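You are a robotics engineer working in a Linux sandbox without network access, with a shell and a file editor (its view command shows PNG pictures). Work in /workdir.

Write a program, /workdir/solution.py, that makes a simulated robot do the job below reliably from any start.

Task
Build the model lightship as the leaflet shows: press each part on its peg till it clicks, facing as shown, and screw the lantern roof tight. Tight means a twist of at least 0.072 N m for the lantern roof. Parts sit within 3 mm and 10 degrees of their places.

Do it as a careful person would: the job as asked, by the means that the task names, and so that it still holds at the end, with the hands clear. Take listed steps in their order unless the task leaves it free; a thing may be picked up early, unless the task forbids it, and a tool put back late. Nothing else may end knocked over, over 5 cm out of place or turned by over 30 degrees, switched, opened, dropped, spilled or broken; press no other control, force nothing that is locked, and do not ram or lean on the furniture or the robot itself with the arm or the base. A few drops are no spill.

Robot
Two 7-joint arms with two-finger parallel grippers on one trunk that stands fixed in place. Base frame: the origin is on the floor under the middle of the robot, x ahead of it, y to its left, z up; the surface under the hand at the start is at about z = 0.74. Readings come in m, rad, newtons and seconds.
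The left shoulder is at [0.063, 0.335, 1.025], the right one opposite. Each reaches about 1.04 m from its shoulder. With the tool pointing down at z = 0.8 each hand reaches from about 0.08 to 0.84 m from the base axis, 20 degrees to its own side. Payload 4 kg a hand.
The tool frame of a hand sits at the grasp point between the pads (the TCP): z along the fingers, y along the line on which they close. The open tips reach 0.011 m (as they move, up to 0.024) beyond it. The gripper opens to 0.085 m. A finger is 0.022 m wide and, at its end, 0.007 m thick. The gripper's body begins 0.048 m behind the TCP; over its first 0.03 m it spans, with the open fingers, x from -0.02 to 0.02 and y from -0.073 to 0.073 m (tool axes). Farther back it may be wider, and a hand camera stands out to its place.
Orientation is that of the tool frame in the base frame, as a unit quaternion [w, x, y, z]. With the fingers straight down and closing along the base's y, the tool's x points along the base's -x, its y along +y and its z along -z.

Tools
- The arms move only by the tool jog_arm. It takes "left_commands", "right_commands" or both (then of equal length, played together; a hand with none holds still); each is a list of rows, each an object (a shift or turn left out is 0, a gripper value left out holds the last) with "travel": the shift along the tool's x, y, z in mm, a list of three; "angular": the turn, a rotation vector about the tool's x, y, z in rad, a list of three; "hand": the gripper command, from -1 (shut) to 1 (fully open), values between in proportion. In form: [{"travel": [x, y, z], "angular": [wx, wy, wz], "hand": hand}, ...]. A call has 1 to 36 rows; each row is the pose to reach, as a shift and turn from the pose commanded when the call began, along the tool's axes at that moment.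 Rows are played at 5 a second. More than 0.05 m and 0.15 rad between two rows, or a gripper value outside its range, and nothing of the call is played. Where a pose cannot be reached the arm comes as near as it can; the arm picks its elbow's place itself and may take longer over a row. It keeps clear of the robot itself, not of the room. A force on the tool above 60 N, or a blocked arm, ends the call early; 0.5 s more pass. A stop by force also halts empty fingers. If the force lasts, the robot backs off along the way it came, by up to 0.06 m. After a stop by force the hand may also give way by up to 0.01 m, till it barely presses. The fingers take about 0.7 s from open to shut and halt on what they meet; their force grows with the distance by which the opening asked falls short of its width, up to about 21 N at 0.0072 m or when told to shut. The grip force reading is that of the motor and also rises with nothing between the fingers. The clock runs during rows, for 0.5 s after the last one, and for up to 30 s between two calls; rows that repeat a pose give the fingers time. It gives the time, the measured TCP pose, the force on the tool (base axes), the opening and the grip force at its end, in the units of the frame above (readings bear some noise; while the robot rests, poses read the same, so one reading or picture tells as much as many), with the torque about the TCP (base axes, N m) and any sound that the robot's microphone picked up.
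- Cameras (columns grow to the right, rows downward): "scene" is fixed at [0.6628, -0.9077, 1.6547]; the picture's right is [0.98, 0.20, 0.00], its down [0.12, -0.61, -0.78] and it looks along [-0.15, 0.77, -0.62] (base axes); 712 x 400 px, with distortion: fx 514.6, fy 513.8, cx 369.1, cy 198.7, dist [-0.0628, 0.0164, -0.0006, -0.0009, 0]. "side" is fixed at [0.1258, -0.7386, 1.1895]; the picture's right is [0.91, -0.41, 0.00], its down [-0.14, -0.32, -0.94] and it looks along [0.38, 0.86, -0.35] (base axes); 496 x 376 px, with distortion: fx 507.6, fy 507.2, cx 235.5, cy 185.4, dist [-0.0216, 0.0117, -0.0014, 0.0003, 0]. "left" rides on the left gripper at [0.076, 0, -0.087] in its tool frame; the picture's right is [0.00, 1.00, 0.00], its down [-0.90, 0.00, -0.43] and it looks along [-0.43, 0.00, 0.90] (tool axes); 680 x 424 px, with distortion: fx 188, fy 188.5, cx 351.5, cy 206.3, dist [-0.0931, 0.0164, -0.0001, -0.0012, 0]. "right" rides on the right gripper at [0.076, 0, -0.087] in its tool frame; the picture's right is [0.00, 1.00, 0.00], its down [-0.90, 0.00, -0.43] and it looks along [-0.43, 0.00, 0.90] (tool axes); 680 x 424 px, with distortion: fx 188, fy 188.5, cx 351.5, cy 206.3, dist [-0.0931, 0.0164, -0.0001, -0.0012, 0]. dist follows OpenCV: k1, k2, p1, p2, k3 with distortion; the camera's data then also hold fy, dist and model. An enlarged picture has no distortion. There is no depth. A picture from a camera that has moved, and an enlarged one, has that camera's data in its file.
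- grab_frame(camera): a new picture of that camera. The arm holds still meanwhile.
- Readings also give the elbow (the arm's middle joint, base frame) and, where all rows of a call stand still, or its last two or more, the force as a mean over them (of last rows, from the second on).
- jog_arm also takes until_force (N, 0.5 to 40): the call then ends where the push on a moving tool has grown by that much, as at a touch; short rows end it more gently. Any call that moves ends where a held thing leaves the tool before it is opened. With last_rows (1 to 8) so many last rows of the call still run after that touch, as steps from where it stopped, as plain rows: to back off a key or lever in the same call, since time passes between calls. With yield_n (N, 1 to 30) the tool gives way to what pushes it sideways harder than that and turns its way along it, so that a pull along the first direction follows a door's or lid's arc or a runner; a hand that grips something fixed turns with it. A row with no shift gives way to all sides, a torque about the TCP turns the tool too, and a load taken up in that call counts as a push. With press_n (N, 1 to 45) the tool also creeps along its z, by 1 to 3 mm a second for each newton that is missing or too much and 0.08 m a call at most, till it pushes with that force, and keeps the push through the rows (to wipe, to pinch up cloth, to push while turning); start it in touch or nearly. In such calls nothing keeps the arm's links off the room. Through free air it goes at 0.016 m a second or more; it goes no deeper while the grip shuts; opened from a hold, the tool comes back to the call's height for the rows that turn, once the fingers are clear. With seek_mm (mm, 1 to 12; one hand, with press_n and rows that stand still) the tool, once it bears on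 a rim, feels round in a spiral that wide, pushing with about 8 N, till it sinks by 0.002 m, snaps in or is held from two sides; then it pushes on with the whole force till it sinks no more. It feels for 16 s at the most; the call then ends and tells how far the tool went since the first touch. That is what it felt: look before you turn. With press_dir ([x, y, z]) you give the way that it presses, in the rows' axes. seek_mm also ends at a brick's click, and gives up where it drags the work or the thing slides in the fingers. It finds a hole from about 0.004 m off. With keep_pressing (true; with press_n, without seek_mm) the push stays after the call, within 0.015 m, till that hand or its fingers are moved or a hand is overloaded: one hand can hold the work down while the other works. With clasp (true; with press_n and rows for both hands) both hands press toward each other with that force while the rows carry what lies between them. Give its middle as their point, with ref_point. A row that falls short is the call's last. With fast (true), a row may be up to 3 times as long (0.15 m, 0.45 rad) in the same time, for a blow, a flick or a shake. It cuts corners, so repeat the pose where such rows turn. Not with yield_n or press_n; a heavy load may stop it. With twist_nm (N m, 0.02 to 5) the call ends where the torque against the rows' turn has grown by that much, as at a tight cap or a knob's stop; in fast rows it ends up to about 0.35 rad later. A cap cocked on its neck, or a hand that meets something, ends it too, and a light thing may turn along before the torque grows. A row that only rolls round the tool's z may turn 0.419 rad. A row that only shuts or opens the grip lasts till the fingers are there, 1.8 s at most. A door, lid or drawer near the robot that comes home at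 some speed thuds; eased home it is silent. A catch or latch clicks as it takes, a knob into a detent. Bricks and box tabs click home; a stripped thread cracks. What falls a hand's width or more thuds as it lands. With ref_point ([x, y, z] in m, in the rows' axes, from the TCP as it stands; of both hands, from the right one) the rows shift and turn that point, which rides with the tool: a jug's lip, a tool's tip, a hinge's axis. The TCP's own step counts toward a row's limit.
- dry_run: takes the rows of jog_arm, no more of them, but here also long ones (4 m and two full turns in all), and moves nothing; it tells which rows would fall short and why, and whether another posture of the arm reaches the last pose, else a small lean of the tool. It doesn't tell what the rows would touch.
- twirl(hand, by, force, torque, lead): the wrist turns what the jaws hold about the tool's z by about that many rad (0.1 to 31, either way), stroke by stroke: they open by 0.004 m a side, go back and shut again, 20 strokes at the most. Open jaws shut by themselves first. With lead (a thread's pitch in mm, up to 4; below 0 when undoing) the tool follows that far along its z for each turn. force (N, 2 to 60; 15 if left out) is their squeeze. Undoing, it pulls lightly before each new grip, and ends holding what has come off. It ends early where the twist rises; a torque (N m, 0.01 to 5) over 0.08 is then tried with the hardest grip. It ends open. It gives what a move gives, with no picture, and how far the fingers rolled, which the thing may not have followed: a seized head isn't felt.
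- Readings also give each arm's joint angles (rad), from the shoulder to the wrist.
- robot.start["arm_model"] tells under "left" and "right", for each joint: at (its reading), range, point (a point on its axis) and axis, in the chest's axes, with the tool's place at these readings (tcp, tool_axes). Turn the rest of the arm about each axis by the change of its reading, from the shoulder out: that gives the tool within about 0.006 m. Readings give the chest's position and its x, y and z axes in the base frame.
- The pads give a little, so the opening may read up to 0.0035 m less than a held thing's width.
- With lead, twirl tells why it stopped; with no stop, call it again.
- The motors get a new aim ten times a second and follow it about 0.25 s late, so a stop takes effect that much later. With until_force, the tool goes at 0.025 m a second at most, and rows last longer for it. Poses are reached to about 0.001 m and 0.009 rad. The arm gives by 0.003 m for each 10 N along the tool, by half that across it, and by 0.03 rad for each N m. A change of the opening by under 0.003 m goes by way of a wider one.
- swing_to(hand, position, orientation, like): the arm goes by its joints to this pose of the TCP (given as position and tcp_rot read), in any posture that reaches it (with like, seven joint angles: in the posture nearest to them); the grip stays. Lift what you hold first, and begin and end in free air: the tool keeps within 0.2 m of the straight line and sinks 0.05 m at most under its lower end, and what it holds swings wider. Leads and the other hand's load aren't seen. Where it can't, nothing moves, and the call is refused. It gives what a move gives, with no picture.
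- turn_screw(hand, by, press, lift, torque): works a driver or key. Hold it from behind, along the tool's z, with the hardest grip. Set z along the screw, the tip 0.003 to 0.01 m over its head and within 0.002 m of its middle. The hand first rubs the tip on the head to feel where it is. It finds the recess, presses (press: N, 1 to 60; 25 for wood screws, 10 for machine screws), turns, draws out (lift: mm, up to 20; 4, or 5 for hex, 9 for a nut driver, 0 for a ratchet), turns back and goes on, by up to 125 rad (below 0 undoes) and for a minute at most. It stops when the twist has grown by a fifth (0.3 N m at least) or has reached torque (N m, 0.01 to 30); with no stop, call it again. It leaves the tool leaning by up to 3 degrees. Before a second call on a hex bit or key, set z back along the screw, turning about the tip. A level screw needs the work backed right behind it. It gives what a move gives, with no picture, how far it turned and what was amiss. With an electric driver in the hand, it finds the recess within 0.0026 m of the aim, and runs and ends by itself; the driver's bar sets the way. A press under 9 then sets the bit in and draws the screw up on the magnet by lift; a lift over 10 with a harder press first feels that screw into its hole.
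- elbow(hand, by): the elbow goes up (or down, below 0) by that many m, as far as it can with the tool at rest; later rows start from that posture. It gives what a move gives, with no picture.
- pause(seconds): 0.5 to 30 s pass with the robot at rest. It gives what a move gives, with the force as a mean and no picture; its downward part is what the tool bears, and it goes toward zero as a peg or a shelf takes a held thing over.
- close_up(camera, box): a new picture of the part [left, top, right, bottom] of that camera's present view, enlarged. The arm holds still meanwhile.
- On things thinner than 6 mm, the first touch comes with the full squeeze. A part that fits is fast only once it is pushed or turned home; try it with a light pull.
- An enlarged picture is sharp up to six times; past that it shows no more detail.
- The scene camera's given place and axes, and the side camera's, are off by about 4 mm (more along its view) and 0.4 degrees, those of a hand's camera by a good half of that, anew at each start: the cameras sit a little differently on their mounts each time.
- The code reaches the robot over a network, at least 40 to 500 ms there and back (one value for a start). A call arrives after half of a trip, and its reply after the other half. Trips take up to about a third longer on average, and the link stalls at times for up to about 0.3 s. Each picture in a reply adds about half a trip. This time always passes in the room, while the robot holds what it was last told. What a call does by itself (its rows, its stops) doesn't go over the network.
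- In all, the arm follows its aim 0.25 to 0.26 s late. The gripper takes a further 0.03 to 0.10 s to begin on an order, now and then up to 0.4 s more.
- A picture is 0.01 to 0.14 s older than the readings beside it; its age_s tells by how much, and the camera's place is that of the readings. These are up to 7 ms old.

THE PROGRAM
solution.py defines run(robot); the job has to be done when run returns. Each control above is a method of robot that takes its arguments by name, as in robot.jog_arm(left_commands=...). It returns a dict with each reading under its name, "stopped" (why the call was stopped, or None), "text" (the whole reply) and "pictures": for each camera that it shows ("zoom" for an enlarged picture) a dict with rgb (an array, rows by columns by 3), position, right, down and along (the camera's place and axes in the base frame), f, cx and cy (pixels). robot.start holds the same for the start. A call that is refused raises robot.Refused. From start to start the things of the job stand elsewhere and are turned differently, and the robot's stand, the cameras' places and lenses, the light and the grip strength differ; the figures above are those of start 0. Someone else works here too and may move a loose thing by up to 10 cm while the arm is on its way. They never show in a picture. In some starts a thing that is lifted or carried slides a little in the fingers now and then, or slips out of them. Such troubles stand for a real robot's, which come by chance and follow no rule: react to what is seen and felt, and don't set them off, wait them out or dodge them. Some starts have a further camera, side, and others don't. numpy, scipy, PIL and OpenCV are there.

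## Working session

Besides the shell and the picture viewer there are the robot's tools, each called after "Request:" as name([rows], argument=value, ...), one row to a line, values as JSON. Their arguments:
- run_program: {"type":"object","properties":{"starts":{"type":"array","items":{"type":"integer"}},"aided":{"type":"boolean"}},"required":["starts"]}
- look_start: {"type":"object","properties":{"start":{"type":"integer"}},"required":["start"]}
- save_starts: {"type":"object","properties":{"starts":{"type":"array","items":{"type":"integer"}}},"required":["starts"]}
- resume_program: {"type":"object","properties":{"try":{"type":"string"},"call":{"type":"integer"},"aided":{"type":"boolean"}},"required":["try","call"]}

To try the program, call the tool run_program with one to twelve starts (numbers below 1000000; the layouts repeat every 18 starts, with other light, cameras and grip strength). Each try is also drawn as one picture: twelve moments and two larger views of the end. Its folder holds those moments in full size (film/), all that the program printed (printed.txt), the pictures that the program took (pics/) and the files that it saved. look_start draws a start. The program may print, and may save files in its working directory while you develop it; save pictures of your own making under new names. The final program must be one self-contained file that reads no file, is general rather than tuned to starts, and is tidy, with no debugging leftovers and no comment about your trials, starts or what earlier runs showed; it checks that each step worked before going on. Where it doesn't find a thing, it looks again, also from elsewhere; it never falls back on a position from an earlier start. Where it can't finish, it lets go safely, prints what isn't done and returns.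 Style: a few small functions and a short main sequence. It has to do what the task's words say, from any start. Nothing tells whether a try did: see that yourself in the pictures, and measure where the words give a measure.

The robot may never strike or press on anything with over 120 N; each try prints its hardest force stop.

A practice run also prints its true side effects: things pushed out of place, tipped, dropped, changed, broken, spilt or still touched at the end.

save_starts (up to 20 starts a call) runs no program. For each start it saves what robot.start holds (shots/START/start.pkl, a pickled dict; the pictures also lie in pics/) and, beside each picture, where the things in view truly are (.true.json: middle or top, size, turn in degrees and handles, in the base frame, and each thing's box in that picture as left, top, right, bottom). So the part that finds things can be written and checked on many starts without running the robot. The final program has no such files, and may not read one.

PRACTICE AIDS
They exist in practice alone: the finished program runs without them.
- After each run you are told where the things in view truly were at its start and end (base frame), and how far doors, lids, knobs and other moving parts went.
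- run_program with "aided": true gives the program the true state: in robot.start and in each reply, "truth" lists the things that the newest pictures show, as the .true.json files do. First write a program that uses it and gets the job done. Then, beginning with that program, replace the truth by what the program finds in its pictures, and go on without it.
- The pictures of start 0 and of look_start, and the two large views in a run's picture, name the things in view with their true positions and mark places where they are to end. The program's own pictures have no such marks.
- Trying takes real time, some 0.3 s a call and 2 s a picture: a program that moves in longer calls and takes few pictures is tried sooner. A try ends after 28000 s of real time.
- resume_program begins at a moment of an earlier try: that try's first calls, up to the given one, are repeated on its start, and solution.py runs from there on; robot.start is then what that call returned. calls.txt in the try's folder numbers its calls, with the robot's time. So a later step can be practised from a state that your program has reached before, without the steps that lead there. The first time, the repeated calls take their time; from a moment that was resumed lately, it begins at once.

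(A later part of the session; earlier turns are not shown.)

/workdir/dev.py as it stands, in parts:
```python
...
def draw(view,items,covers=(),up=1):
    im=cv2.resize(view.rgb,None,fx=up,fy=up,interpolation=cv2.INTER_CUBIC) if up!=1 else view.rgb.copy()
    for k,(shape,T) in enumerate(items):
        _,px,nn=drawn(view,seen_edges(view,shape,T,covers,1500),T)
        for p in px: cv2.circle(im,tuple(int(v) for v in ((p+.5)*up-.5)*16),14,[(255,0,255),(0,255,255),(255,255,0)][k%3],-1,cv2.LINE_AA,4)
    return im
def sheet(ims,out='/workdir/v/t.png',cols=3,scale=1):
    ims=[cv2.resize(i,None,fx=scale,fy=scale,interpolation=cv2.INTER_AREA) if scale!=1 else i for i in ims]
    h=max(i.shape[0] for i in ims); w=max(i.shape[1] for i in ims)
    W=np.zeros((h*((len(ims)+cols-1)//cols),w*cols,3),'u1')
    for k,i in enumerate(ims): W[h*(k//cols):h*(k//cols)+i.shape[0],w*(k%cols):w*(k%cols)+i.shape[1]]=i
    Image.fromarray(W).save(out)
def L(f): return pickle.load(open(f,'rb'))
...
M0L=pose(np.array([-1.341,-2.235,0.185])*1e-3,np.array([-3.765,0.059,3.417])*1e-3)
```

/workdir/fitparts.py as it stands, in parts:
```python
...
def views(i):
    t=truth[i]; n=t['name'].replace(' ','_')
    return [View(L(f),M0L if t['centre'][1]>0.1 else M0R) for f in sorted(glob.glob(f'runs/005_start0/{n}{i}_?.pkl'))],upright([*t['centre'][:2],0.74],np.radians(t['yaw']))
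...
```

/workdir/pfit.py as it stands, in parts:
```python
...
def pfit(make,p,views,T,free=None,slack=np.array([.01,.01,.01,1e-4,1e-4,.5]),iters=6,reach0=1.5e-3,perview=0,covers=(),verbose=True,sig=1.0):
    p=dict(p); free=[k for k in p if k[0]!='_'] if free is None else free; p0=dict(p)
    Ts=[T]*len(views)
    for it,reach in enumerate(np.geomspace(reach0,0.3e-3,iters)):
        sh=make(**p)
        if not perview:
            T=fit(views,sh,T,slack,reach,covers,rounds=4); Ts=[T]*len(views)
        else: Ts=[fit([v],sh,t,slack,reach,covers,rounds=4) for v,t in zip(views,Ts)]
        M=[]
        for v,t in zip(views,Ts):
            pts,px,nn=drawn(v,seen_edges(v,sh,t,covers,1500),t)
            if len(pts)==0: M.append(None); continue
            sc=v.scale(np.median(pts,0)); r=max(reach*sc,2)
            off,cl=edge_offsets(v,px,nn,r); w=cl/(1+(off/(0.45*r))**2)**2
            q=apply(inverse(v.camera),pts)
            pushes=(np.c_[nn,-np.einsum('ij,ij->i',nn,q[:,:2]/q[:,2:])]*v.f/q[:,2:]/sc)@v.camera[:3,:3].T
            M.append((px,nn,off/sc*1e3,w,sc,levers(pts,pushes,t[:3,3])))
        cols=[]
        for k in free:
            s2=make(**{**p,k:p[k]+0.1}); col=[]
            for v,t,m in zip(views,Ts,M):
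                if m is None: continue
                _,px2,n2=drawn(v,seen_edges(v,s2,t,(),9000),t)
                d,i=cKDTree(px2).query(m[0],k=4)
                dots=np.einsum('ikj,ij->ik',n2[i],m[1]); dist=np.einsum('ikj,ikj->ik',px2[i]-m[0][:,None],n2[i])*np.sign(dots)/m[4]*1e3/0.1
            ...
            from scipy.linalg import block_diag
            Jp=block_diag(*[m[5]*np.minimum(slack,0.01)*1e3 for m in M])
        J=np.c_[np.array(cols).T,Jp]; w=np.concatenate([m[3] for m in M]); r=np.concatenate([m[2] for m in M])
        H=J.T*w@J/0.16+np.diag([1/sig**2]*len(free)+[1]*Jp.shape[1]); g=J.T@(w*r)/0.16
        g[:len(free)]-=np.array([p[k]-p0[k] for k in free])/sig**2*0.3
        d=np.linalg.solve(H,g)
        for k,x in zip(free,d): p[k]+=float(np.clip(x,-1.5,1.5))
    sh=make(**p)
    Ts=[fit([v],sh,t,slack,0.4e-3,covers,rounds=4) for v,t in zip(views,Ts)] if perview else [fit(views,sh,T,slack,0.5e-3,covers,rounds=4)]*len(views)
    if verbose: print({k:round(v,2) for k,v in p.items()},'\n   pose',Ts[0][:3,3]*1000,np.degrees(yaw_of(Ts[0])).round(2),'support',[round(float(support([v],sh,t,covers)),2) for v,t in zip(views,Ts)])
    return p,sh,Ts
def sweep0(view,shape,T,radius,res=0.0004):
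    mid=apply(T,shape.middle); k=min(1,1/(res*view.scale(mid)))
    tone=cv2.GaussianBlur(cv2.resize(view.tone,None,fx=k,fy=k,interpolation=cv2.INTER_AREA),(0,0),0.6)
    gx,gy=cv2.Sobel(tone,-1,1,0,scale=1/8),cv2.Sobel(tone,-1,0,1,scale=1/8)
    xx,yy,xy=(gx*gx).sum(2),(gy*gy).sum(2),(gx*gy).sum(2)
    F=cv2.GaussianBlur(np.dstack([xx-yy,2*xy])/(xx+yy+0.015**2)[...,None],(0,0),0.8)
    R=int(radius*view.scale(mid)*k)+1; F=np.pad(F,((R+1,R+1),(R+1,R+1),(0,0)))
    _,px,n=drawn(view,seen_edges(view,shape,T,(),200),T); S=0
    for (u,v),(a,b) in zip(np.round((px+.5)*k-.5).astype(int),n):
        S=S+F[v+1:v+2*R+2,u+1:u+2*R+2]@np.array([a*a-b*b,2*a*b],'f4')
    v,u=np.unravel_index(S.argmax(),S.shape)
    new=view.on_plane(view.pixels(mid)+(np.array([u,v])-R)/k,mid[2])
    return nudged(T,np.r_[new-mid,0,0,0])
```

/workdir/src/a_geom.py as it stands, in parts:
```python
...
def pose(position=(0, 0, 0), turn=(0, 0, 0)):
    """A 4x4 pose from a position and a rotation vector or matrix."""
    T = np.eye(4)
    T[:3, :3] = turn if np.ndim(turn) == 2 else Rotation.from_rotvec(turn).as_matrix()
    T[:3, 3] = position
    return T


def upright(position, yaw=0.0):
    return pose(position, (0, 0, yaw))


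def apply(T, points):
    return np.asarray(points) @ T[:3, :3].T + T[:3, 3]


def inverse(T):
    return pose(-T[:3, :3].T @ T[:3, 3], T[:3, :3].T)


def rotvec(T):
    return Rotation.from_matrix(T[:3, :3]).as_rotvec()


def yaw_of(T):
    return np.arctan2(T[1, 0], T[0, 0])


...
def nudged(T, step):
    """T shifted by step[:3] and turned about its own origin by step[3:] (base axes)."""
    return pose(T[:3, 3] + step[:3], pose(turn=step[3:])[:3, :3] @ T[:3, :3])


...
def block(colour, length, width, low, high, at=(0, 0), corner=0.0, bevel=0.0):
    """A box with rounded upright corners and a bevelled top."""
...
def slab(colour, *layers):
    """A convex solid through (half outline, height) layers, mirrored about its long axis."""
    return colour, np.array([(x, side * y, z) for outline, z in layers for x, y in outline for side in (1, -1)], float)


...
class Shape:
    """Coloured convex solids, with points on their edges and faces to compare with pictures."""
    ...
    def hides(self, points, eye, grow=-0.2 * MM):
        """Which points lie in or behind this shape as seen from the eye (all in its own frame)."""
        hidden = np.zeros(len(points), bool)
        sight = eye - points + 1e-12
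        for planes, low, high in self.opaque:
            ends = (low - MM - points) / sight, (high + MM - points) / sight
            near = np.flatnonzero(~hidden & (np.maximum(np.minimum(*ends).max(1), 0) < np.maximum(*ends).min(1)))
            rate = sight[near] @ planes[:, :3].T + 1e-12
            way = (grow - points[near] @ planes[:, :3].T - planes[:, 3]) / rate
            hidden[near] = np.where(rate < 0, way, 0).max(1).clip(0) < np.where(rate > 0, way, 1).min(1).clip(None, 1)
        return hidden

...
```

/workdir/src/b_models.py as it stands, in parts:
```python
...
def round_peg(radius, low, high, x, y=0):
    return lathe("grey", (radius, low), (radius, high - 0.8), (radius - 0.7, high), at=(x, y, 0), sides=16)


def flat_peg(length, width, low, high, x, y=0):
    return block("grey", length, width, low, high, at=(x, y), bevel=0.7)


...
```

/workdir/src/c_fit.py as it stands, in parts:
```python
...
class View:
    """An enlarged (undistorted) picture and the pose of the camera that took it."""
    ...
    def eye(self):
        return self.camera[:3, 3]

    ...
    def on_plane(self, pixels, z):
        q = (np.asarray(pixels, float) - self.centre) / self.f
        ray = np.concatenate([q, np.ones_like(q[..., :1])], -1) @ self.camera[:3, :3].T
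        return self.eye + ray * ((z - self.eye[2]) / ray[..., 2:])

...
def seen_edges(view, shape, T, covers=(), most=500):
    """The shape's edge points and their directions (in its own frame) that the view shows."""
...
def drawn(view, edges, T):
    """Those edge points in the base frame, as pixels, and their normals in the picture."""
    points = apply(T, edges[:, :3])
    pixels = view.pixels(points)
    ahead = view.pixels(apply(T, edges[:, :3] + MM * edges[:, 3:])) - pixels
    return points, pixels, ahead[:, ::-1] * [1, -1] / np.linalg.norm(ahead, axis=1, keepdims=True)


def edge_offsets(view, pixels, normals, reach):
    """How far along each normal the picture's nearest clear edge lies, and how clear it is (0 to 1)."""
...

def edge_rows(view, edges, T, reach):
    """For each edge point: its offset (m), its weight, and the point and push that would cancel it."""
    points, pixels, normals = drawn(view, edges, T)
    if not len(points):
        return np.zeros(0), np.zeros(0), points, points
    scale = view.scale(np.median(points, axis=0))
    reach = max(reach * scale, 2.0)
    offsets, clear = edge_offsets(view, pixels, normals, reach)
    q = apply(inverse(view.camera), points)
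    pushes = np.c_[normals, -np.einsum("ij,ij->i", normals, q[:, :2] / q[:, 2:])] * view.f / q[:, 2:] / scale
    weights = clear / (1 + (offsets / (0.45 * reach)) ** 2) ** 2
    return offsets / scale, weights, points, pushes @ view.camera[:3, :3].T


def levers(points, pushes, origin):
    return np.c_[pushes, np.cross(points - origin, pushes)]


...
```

```bash
cd /workdir; python - <<'E'
s=open('src/c_fit.py').read()
i=s.index('def edge_rows')
s=s[:i]+'''def evidence(view, edges, T, reach):
    """Normal equations for the shift and turn that would lay the edges on the picture's, and each edge's weight."""
    if not len(edges):
        return np.zeros((6, 6)), np.zeros(6), np.zeros(0)
    points, pixels, normals = drawn(view, edges, T)
    scale = view.scale(points.mean(0))
    reach = max(reach * scale, 2.0)
    offsets, clear = edge_offsets(view, pixels, normals, reach)
    weights = clear / (1 + (offsets / (0.45 * reach)) ** 2) ** 2
    q = apply(inverse(view.camera), points)
    pushes = np.c_[normals, -np.sum(normals * q[:, :2] / q[:, 2:], axis=1)] * view.f / q[:, 2:] @ view.camera[:3, :3].T
    J = np.c_[pushes, np.cross(points - T[:3, 3], pushes)]
    noise = max(0.4 * MM * scale, 1.0)
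    return J.T * weights @ J / noise ** 2, J.T @ (weights * offsets) / noise ** 2, weights


def difference(T, start):
    return np.r_[T[:3, 3] - start[:3, 3], rotvec(T @ inverse(start))]


def leeway(shift, turn, axes=np.eye(3)):
    """How firmly a pose is known, from its likely shifts (mm) and turns (rad) along those axes."""
    both = np.kron(np.eye(2), axes)
    return both @ np.diag(np.r_[np.multiply(shift, MM), turn] ** -2.0) @ both.T


def standing(turn=0.5):
    return leeway((10, 10, 0.02), (1e-4, 1e-4, turn))


def fit(views, shape, T, firmness, covers=(), reach=1.5 * MM):
    """Move a shape onto the edges in the views."""
    start = T
    for spans in np.geomspace(reach, 0.25 * MM, 9).reshape(3, 3):
        seen = [seen_edges(view, shape, T, covers) for view in views]
        for span in spans:
            H, g = firmness, firmness @ difference(start, T)
            for view, edges in zip(views, seen):
                more = evidence(view, edges, T, span)
                H, g = H + more[0], g + more[1]
            T = nudged(T, np.linalg.solve(H, g))
    return T


def support(view, shape, T, covers=()):
    """The share of the shape's edges that the view bears out."""
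    weights = evidence(view, seen_edges(view, shape, T, covers), T, 0.3 * MM)[2]
    return weights.sum() / max(len(weights), 30)


def sweep(view, shape, T, radius, covers=(), res=0.0005):
    mid=apply(T,shape.middle); k=min(1,1/(res*view.scale(mid)))
    tone=cv2.GaussianBlur(cv2.resize(view.tone,None,fx=k,fy=k,interpolation=cv2.INTER_AREA),(0,0),0.6)
    gx,gy=cv2.Sobel(tone,-1,1,0,scale=1/8),cv2.Sobel(tone,-1,0,1,scale=1/8)
    xx,yy,xy=(gx*gx).sum(2),(gy*gy).sum(2),(gx*gy).sum(2)
    F=cv2.GaussianBlur(np.dstack([xx-yy,2*xy])/(xx+yy+0.015**2)[...,None],(0,0),0.8)
    R=int(radius*view.scale(mid)*k)+1; F=np.pad(F,((R+1,R+1),(R+1,R+1),(0,0)))
    _,px,n=drawn(view,seen_edges(view,shape,T,covers,300),T); S=np.zeros((2*R+1,2*R+1))
    for (u,v),(a,b) in zip(np.round((px+.5)*k-.5).astype(int),n):
        S=S+F[v+1:v+2*R+2,u+1:u+2*R+2]@np.array([a*a-b*b,2*a*b],'f4')
    v,u=np.unravel_index(S.argmax(),S.shape)
    new=view.on_plane(view.pixels(mid)+(np.array([u,v])-R)/k,mid[2])
    return nudged(T,np.r_[new-mid,0,0,0])


def calibrate(views, T):
    """The hull's pose and the error of the camera's mount that together explain the views."""
    firmness = np.diag(np.r_[np.diag(leeway((50, 50, 0.3), (1e-4, 1e-4, 0.5))), np.diag(leeway((4,) * 3, (0.005,) * 3))])
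    start, mount = T, np.eye(4)
    for radius in (12 * MM, 2 * MM, MM):
        H, g = firmness, firmness @ np.r_[difference(start, T), difference(np.eye(4), mount)]
        for view in views:
            own = fit([view], HULL, sweep(view, HULL, T, radius), leeway((5, 5, 5), (0.005, 0.005, 0.02)), reach=2 * MM)
            firm, push, _ = evidence(view, seen_edges(view, HULL, own), own, 0.3 * MM)
            axes = view.camera[:3, :3]
            effect = np.c_[np.eye(6), -np.block([[axes, np.cross(axes.T, T[:3, 3] - view.eye).T], [0 * axes, axes]])]
            H, g = H + effect.T @ firm @ effect, g + effect.T @ (firm @ difference(own, T) + push)
        step = np.linalg.solve(H, g)
        T, mount = nudged(T, step[:6]), mount @ pose(step[6:9], step[9:])
        for view in views:
            view.camera = view.given @ mount
    return T, mount
'''
open('src/c_fit.py','w').write(s)
E
python - <<'E'
from dev import *
for s in (0,14):
    D=L(f'runs/007_start{s}/data.pkl')
    t=json.load(open(f'shots/{s}/pics/000_scene.true.json'))['things'][0]; print(t)
    for idx in ([0,6,8],[0,7,9],[0,5,7,9],[0,7,9,10,11],range(13)):
        t0=time.time()
        V=[View(D[i][2]) for i in idx]
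        T,M=calibrate(V,upright((t['centre'][0]+.002,t['centre'][1]-.003,0.74),np.radians(t['yaw'])))
        print(list(idx),T[:3,3]*1e3,np.degrees(yaw_of(T)).round(2),M[:3,3]*1e3,rotvec(M)*1e3,[round(float(support(v,HULL,T)),2) for v in V][:5],round(time.time()-t0,1))
sheet([draw(v,[(HULL,T)]) for v in V[:12]],cols=4,scale=0.7)
E
```

```text
{'name': 'lightship hull', 'centre': [0.554, 0.11, 0.771], 'size': [0.42, 0.135, 0.062], 'yaw': -88.0, 'tilt': 0, 'foot_top_z': [0.74, 0.802], 'box': [369, 172, 434, 288]}
[0, 6, 8] [553.378 110.122 740.008] -88.03 [-1.476 -2.302 -0.626] [-5.718 -0.988  7.691] [0.61, 0.49, 0.54] 0.7
[0, 7, 9] [554.799 109.994 740.004] -87.39 [-1.358 -2.492 -0.502] [-5.965  3.164 -2.559] [0.64, 0.49, 0.51] 0.6
[0, 5, 7, 9] [555.241 110.028 739.999] -87.18 [-1.313 -2.145 -0.414] [-3.89   4.059 -6.229] [0.63, 0.59, 0.49, 0.5] 0.8
[0, 7, 9, 10, 11] [555.049 109.758 739.2  ] -87.28 [-1.328 -2.465  0.346] [-3.973  3.203 -4.425] [0.56, 0.43, 0.41, 0.44, 0.54] 1.0
[0, 1, 2, 3, 4, 5, 6, 7, 8, 9, 10, 11, 12] [554.033 109.893 739.343] -87.75 [-1.599 -2.143  0.227] [-2.888  1.701  3.452] [0.57, 0.4, 0.63, 0.47, 0.5] 2.6
{'name': 'lightship hull', 'centre': [0.507, 0.128, 0.771], 'size': [0.42, 0.135, 0.062], 'yaw': -90.0, 'tilt': 0, 'foot_top_z': [0.74, 0.802], 'box': [310, 121, 490, 254]}
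[0, 6, 8] [506.741 127.478 739.979] -90.14 [ 0.099 -0.789 -4.021] [-1.913 -4.2    0.548] [0.61, 0.44, 0.5] 0.6
[0, 7, 9] [506.673 127.73  739.966] -90.07 [ 0.357 -0.441 -4.018] [-1.091 -6.32  -1.464] [0.59, 0.5, 0.55] 0.5
[0, 5, 7, 9] [507.006 127.866 739.961] -89.9 [ 0.071  0.459 -3.943] [ 3.766 -3.953 -3.498] [0.51, 0.57, 0.49, 0.51] 0.7
[0, 7, 9, 10, 11] [507.131 127.727 739.76 ] -89.85 [ 0.679 -0.079 -3.651] [ 1.154 -7.058 -5.238] [0.5, 0.45, 0.56, 0.35, 0.58] 0.9
[0, 1, 2, 3, 4, 5, 6, 7, 8, 9, 10, 11, 12] [506.815 127.742 739.76 ] -90.02 [ 0.212  0.326 -3.708] [ 3.45  -4.804 -1.792] [0.54, 0.5, 0.65, 0.51, 0.49] 2.4/workdir/src/a_geom.py:134: RuntimeWarning: divide by zero encountered in divide
  way = (grow - points[near] @ planes[:, :3].T - planes[:, 3]) / rate
```

View /workdir/v/t.png

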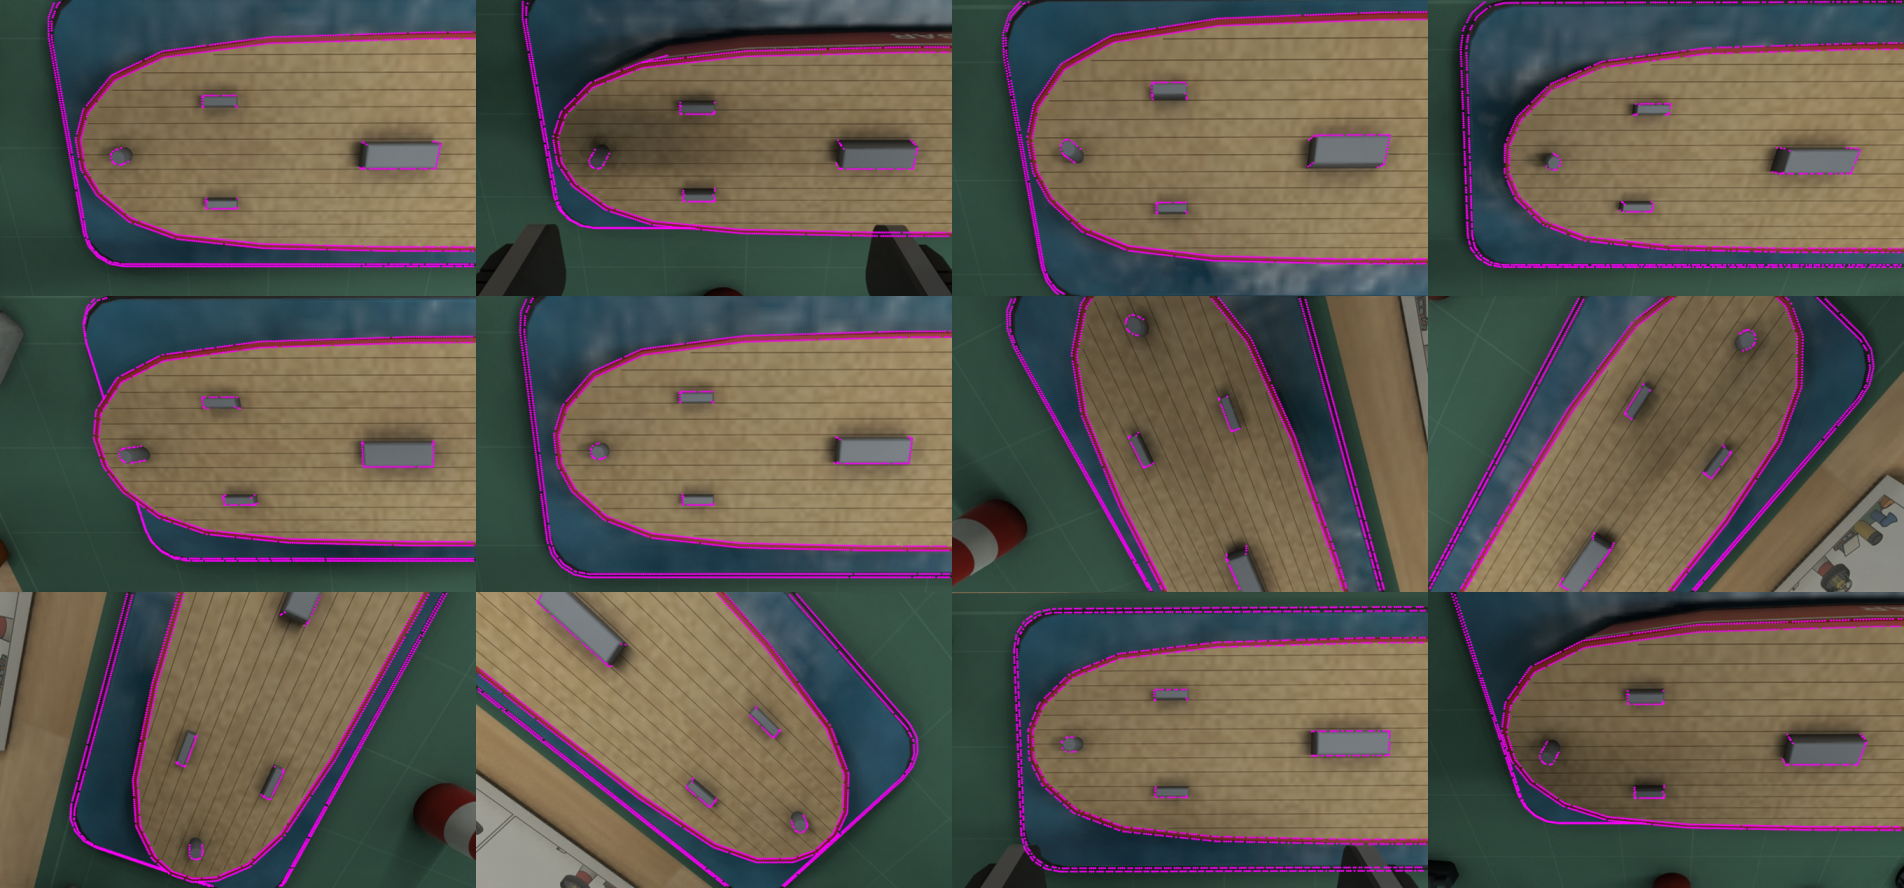

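```bash
cd /workdir; sed -i 's/sight = eye - points + 1e-12/sight = eye - points + 1e-9/' src/a_geom.py
python - <<'E'
s=open('pfit.py').read()
s=s.replace("T=fit(views,sh,T,slack,reach,covers,rounds=4)","T=fit(views,sh,T,np.diag(slack**-2.),covers,reach)").replace("fit([v],sh,t,slack,reach,covers,rounds=4)","fit([v],sh,t,np.diag(slack**-2.),covers,reach)")
s=s.replace("fit([v],sh,t,slack,0.4e-3,covers,rounds=4)","fit([v],sh,t,np.diag(slack**-2.),covers,0.4e-3)").replace("fit(views,sh,T,slack,0.5e-3,covers,rounds=4)","fit(views,sh,T,np.diag(slack**-2.),covers,0.5e-3)").replace("support([v],","support(v,")
s=s.replace("levers(pts,pushes,t[:3,3])","np.c_[pushes,np.cross(pts-t[:3,3],pushes)]")
s=s[:s.index('def sweep0')]
open('pfit.py','w').write(s)
E
python - <<'E'
from pfit import *
D=L('runs/006_start0/data.pkl'); D7=L('runs/007_start0/data.pkl')
v=View(D7[4][2],M0L); a=cv2.resize(v.rgb[:212,:340],None,fx=3,fy=3,interpolation=cv2.INTER_CUBIC)
v=View(D7[7][2],M0L); b=cv2.resize(v.rgb[:212,340:],None,fx=3,fy=3,interpolation=cv2.INTER_CUBIC)
v=View(D[0][2],M0L); c=cv2.resize(v.rgb[:212,340:],None,fx=3,fy=3,interpolation=cv2.INTER_CUBIC)
v=View(D[8][2],M0L); d=cv2.resize(v.rgb[150:362,:340],None,fx=3,fy=3,interpolation=cv2.INTER_CUBIC)
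sheet([(255*(i/255)**.6).astype('u1') for i in (a,b,c,d)],cols=2)
E
```

```text
(no output)
```

View /workdir/v/t.png

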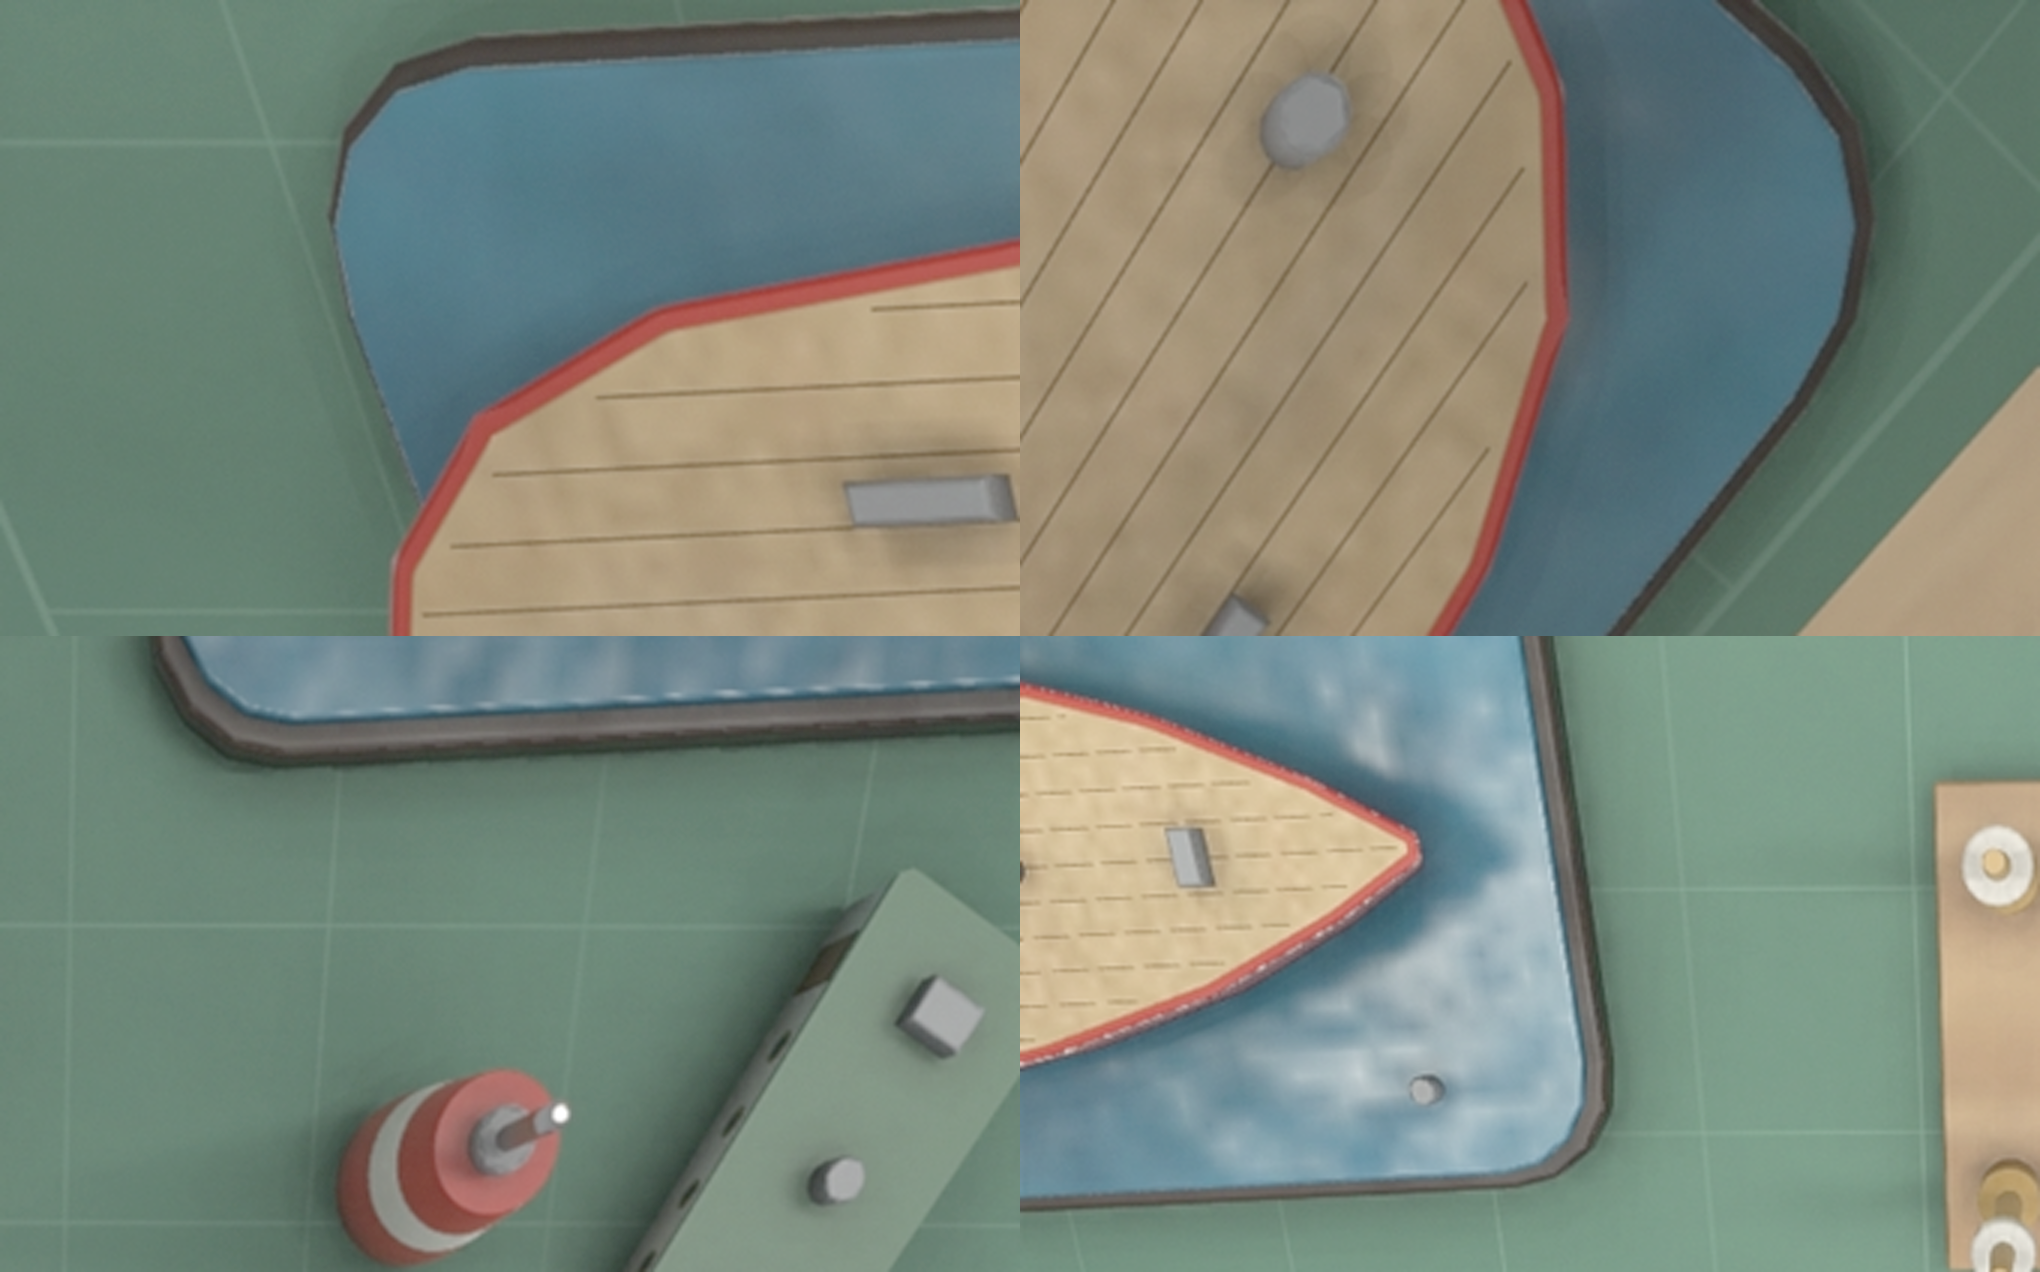

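```bash
cd /workdir; cat > fithull2.py <<'E'
from pfit import *
def make(**p):
    o=[(p[f'x{i}'] if i in (0,1,2,11) else SHEER[i,0],p[f'y{i}']) for i in range(12)]; D=p['D']
    a=np.array(o+[(x,-y) for x,y in o[::-1]]); e=np.roll(a,-1,0)-a; n=np.c_[e[:,1],-e[:,0]]/np.linalg.norm(e,axis=1)[:,None]; m=np.roll(n,1,0)
    inner=(a+p['rim']*(n+m)/(1+(n*m).sum(1))[:,None])[:12]; make.inner=inner; make.o=np.array(o)
    def rp(r,h,x,y=0,z=D): return round_peg(r,z-1,z+h,x,y)
    return Shape(block('black',p['L'],p['W'],0,p['H'],corner=p['c'],bevel=p['bv']),block('sea',p['l'],p['w'],p['H']-1,p['h'],corner=p['c2']),
      slab('r',([(x*p['fx']/190,y*p['fy']/43) for x,y in o],11),(o,D-.1)),slab('d',(inner,D-2),(inner,D)),
      rp(p['rm'],p['hm'],p['xa']),rp(p['rm'],p['hm'],p['xf']),rp(p['rt'],p['ht'],p['xt']),rp(p['ru'],p['hu'],p['xu'],p['yu'],p['h']),
      flat_peg(p['la'],p['wa'],D-1,D+p['ha'],p['xd']),flat_peg(p['lw'],p['ww'],D-1,D+p['hw'],p['xw']),
      *[flat_peg(p['lb'],p['wb'],D-1,D+p['hb'],p['xb'],s*p['yb']) for s in (1,-1)],
      *[flat_peg(p['lv'],p['lv'],D-1,D+p['hv'],p['xv'],s*p['yv']) for s in (1,-1)])
P0=dict(x0=-188.7,x1=-183.7,x2=-170.6,x11=189,**{f'y{i}':y for i,y in enumerate(SHEER[:,1])},D=50,rim=2,rm=2.93,hm=11.7,xa=-168.7,xf=111.2,rt=5.7,ht=10.8,xt=24.7,la=30,wa=9.8,ha=7.8,xd=-56,lw=4.6,ww=9.3,hw=6.7,xw=146.8,lb=13.4,wb=4,hb=5.3,xb=-128.6,yb=19.9,lv=4.4,hv=7.2,xv=71.8,yv=20.2,
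  L=420,W=135,H=10,c=22,bv=2,l=412,w=127,h=12,c2=18,fx=178,fy=36,ru=2.9,hu=8,xu=178,yu=-48)
if __name__=='__main__':
    V=[View(L(f'runs/004_start0/z{i}.pkl'),M0L) for i in range(4)]
    D=L('runs/007_start0/data.pkl'); V+=[View(D[i][2],M0L) for i in (0,1,4,6,7,8,9,10,11)]
    D=L('runs/006_start0/data.pkl'); V+=[View(D[i][2],M0L) for i in (0,1,4)]+[View(D[8][2],pose(np.array([-2.7,-1.9,-5.7])*1e-3))]
    T=upright((0.5543,0.1098,0.7397),np.radians(-87.75))
    p,sh,Ts=pfit(make,P0,V,T,free='L W H c bv l w h c2 fx fy ru hu xu yu xt rt ht'.split(),iters=6,perview=1,reach0=2e-3,sig=2,slack=np.array([.001,.001,.0003,1e-4,1e-4,.002]))
    sheet([draw(V[i],[(sh,Ts[i])]) for i in (2,3,5,8,11,13,14,15,16)],cols=3)
E
time python fithull2.py
```

```text
{'x0': -188.7, 'x1': -183.7, 'x2': -170.6, 'x11': 189, 'y0': np.float64(6.05), 'y1': np.float64(17.0), 'y2': np.float64(29.1), 'y3': np.float64(37.1), 'y4': np.float64(41.5), 'y5': np.float64(42.9), 'y6': np.float64(43.0), 'y7': np.float64(39.9), 'y8': np.float64(32.8), 'y9': np.float64(23.2), 'y10': np.float64(11.5), 'y11': np.float64(2.0), 'D': 50, 'rim': 2, 'rm': 2.93, 'hm': 11.7, 'xa': -168.7, 'xf': 111.2, 'rt': 5.41, 'ht': 10.8, 'xt': 24.35, 'la': 30, 'wa': 9.8, 'ha': 7.8, 'xd': -56, 'lw': 4.6, 'ww': 9.3, 'hw': 6.7, 'xw': 146.8, 'lb': 13.4, 'wb': 4, 'hb': 5.3, 'xb': -128.6, 'yb': 19.9, 'lv': 4.4, 'hv': 7.2, 'xv': 71.8, 'yv': 20.2, 'L': 420.63, 'W': 134.08, 'H': 10.06, 'c': 24.61, 'bv': 1.55, 'l': 412.74, 'w': 126.23, 'h': 13.81, 'c2': 21.9, 'fx': 178.09, 'fy': 36.19, 'ru': 2.3, 'hu': 7.25, 'xu': 178.41, 'yu': -49.2} 
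   pose [554.793 109.637 739.547] -87.82 support [0.69, 0.81, 0.87, 0.69, 0.88, 0.7, 0.8, 0.81, 0.85, 0.83, 0.85, 0.85, 0.73, 0.83, 0.77, 0.82, 0.55]
real	0m22.165s
user	0m22.863s
sys	0m0.312s
```

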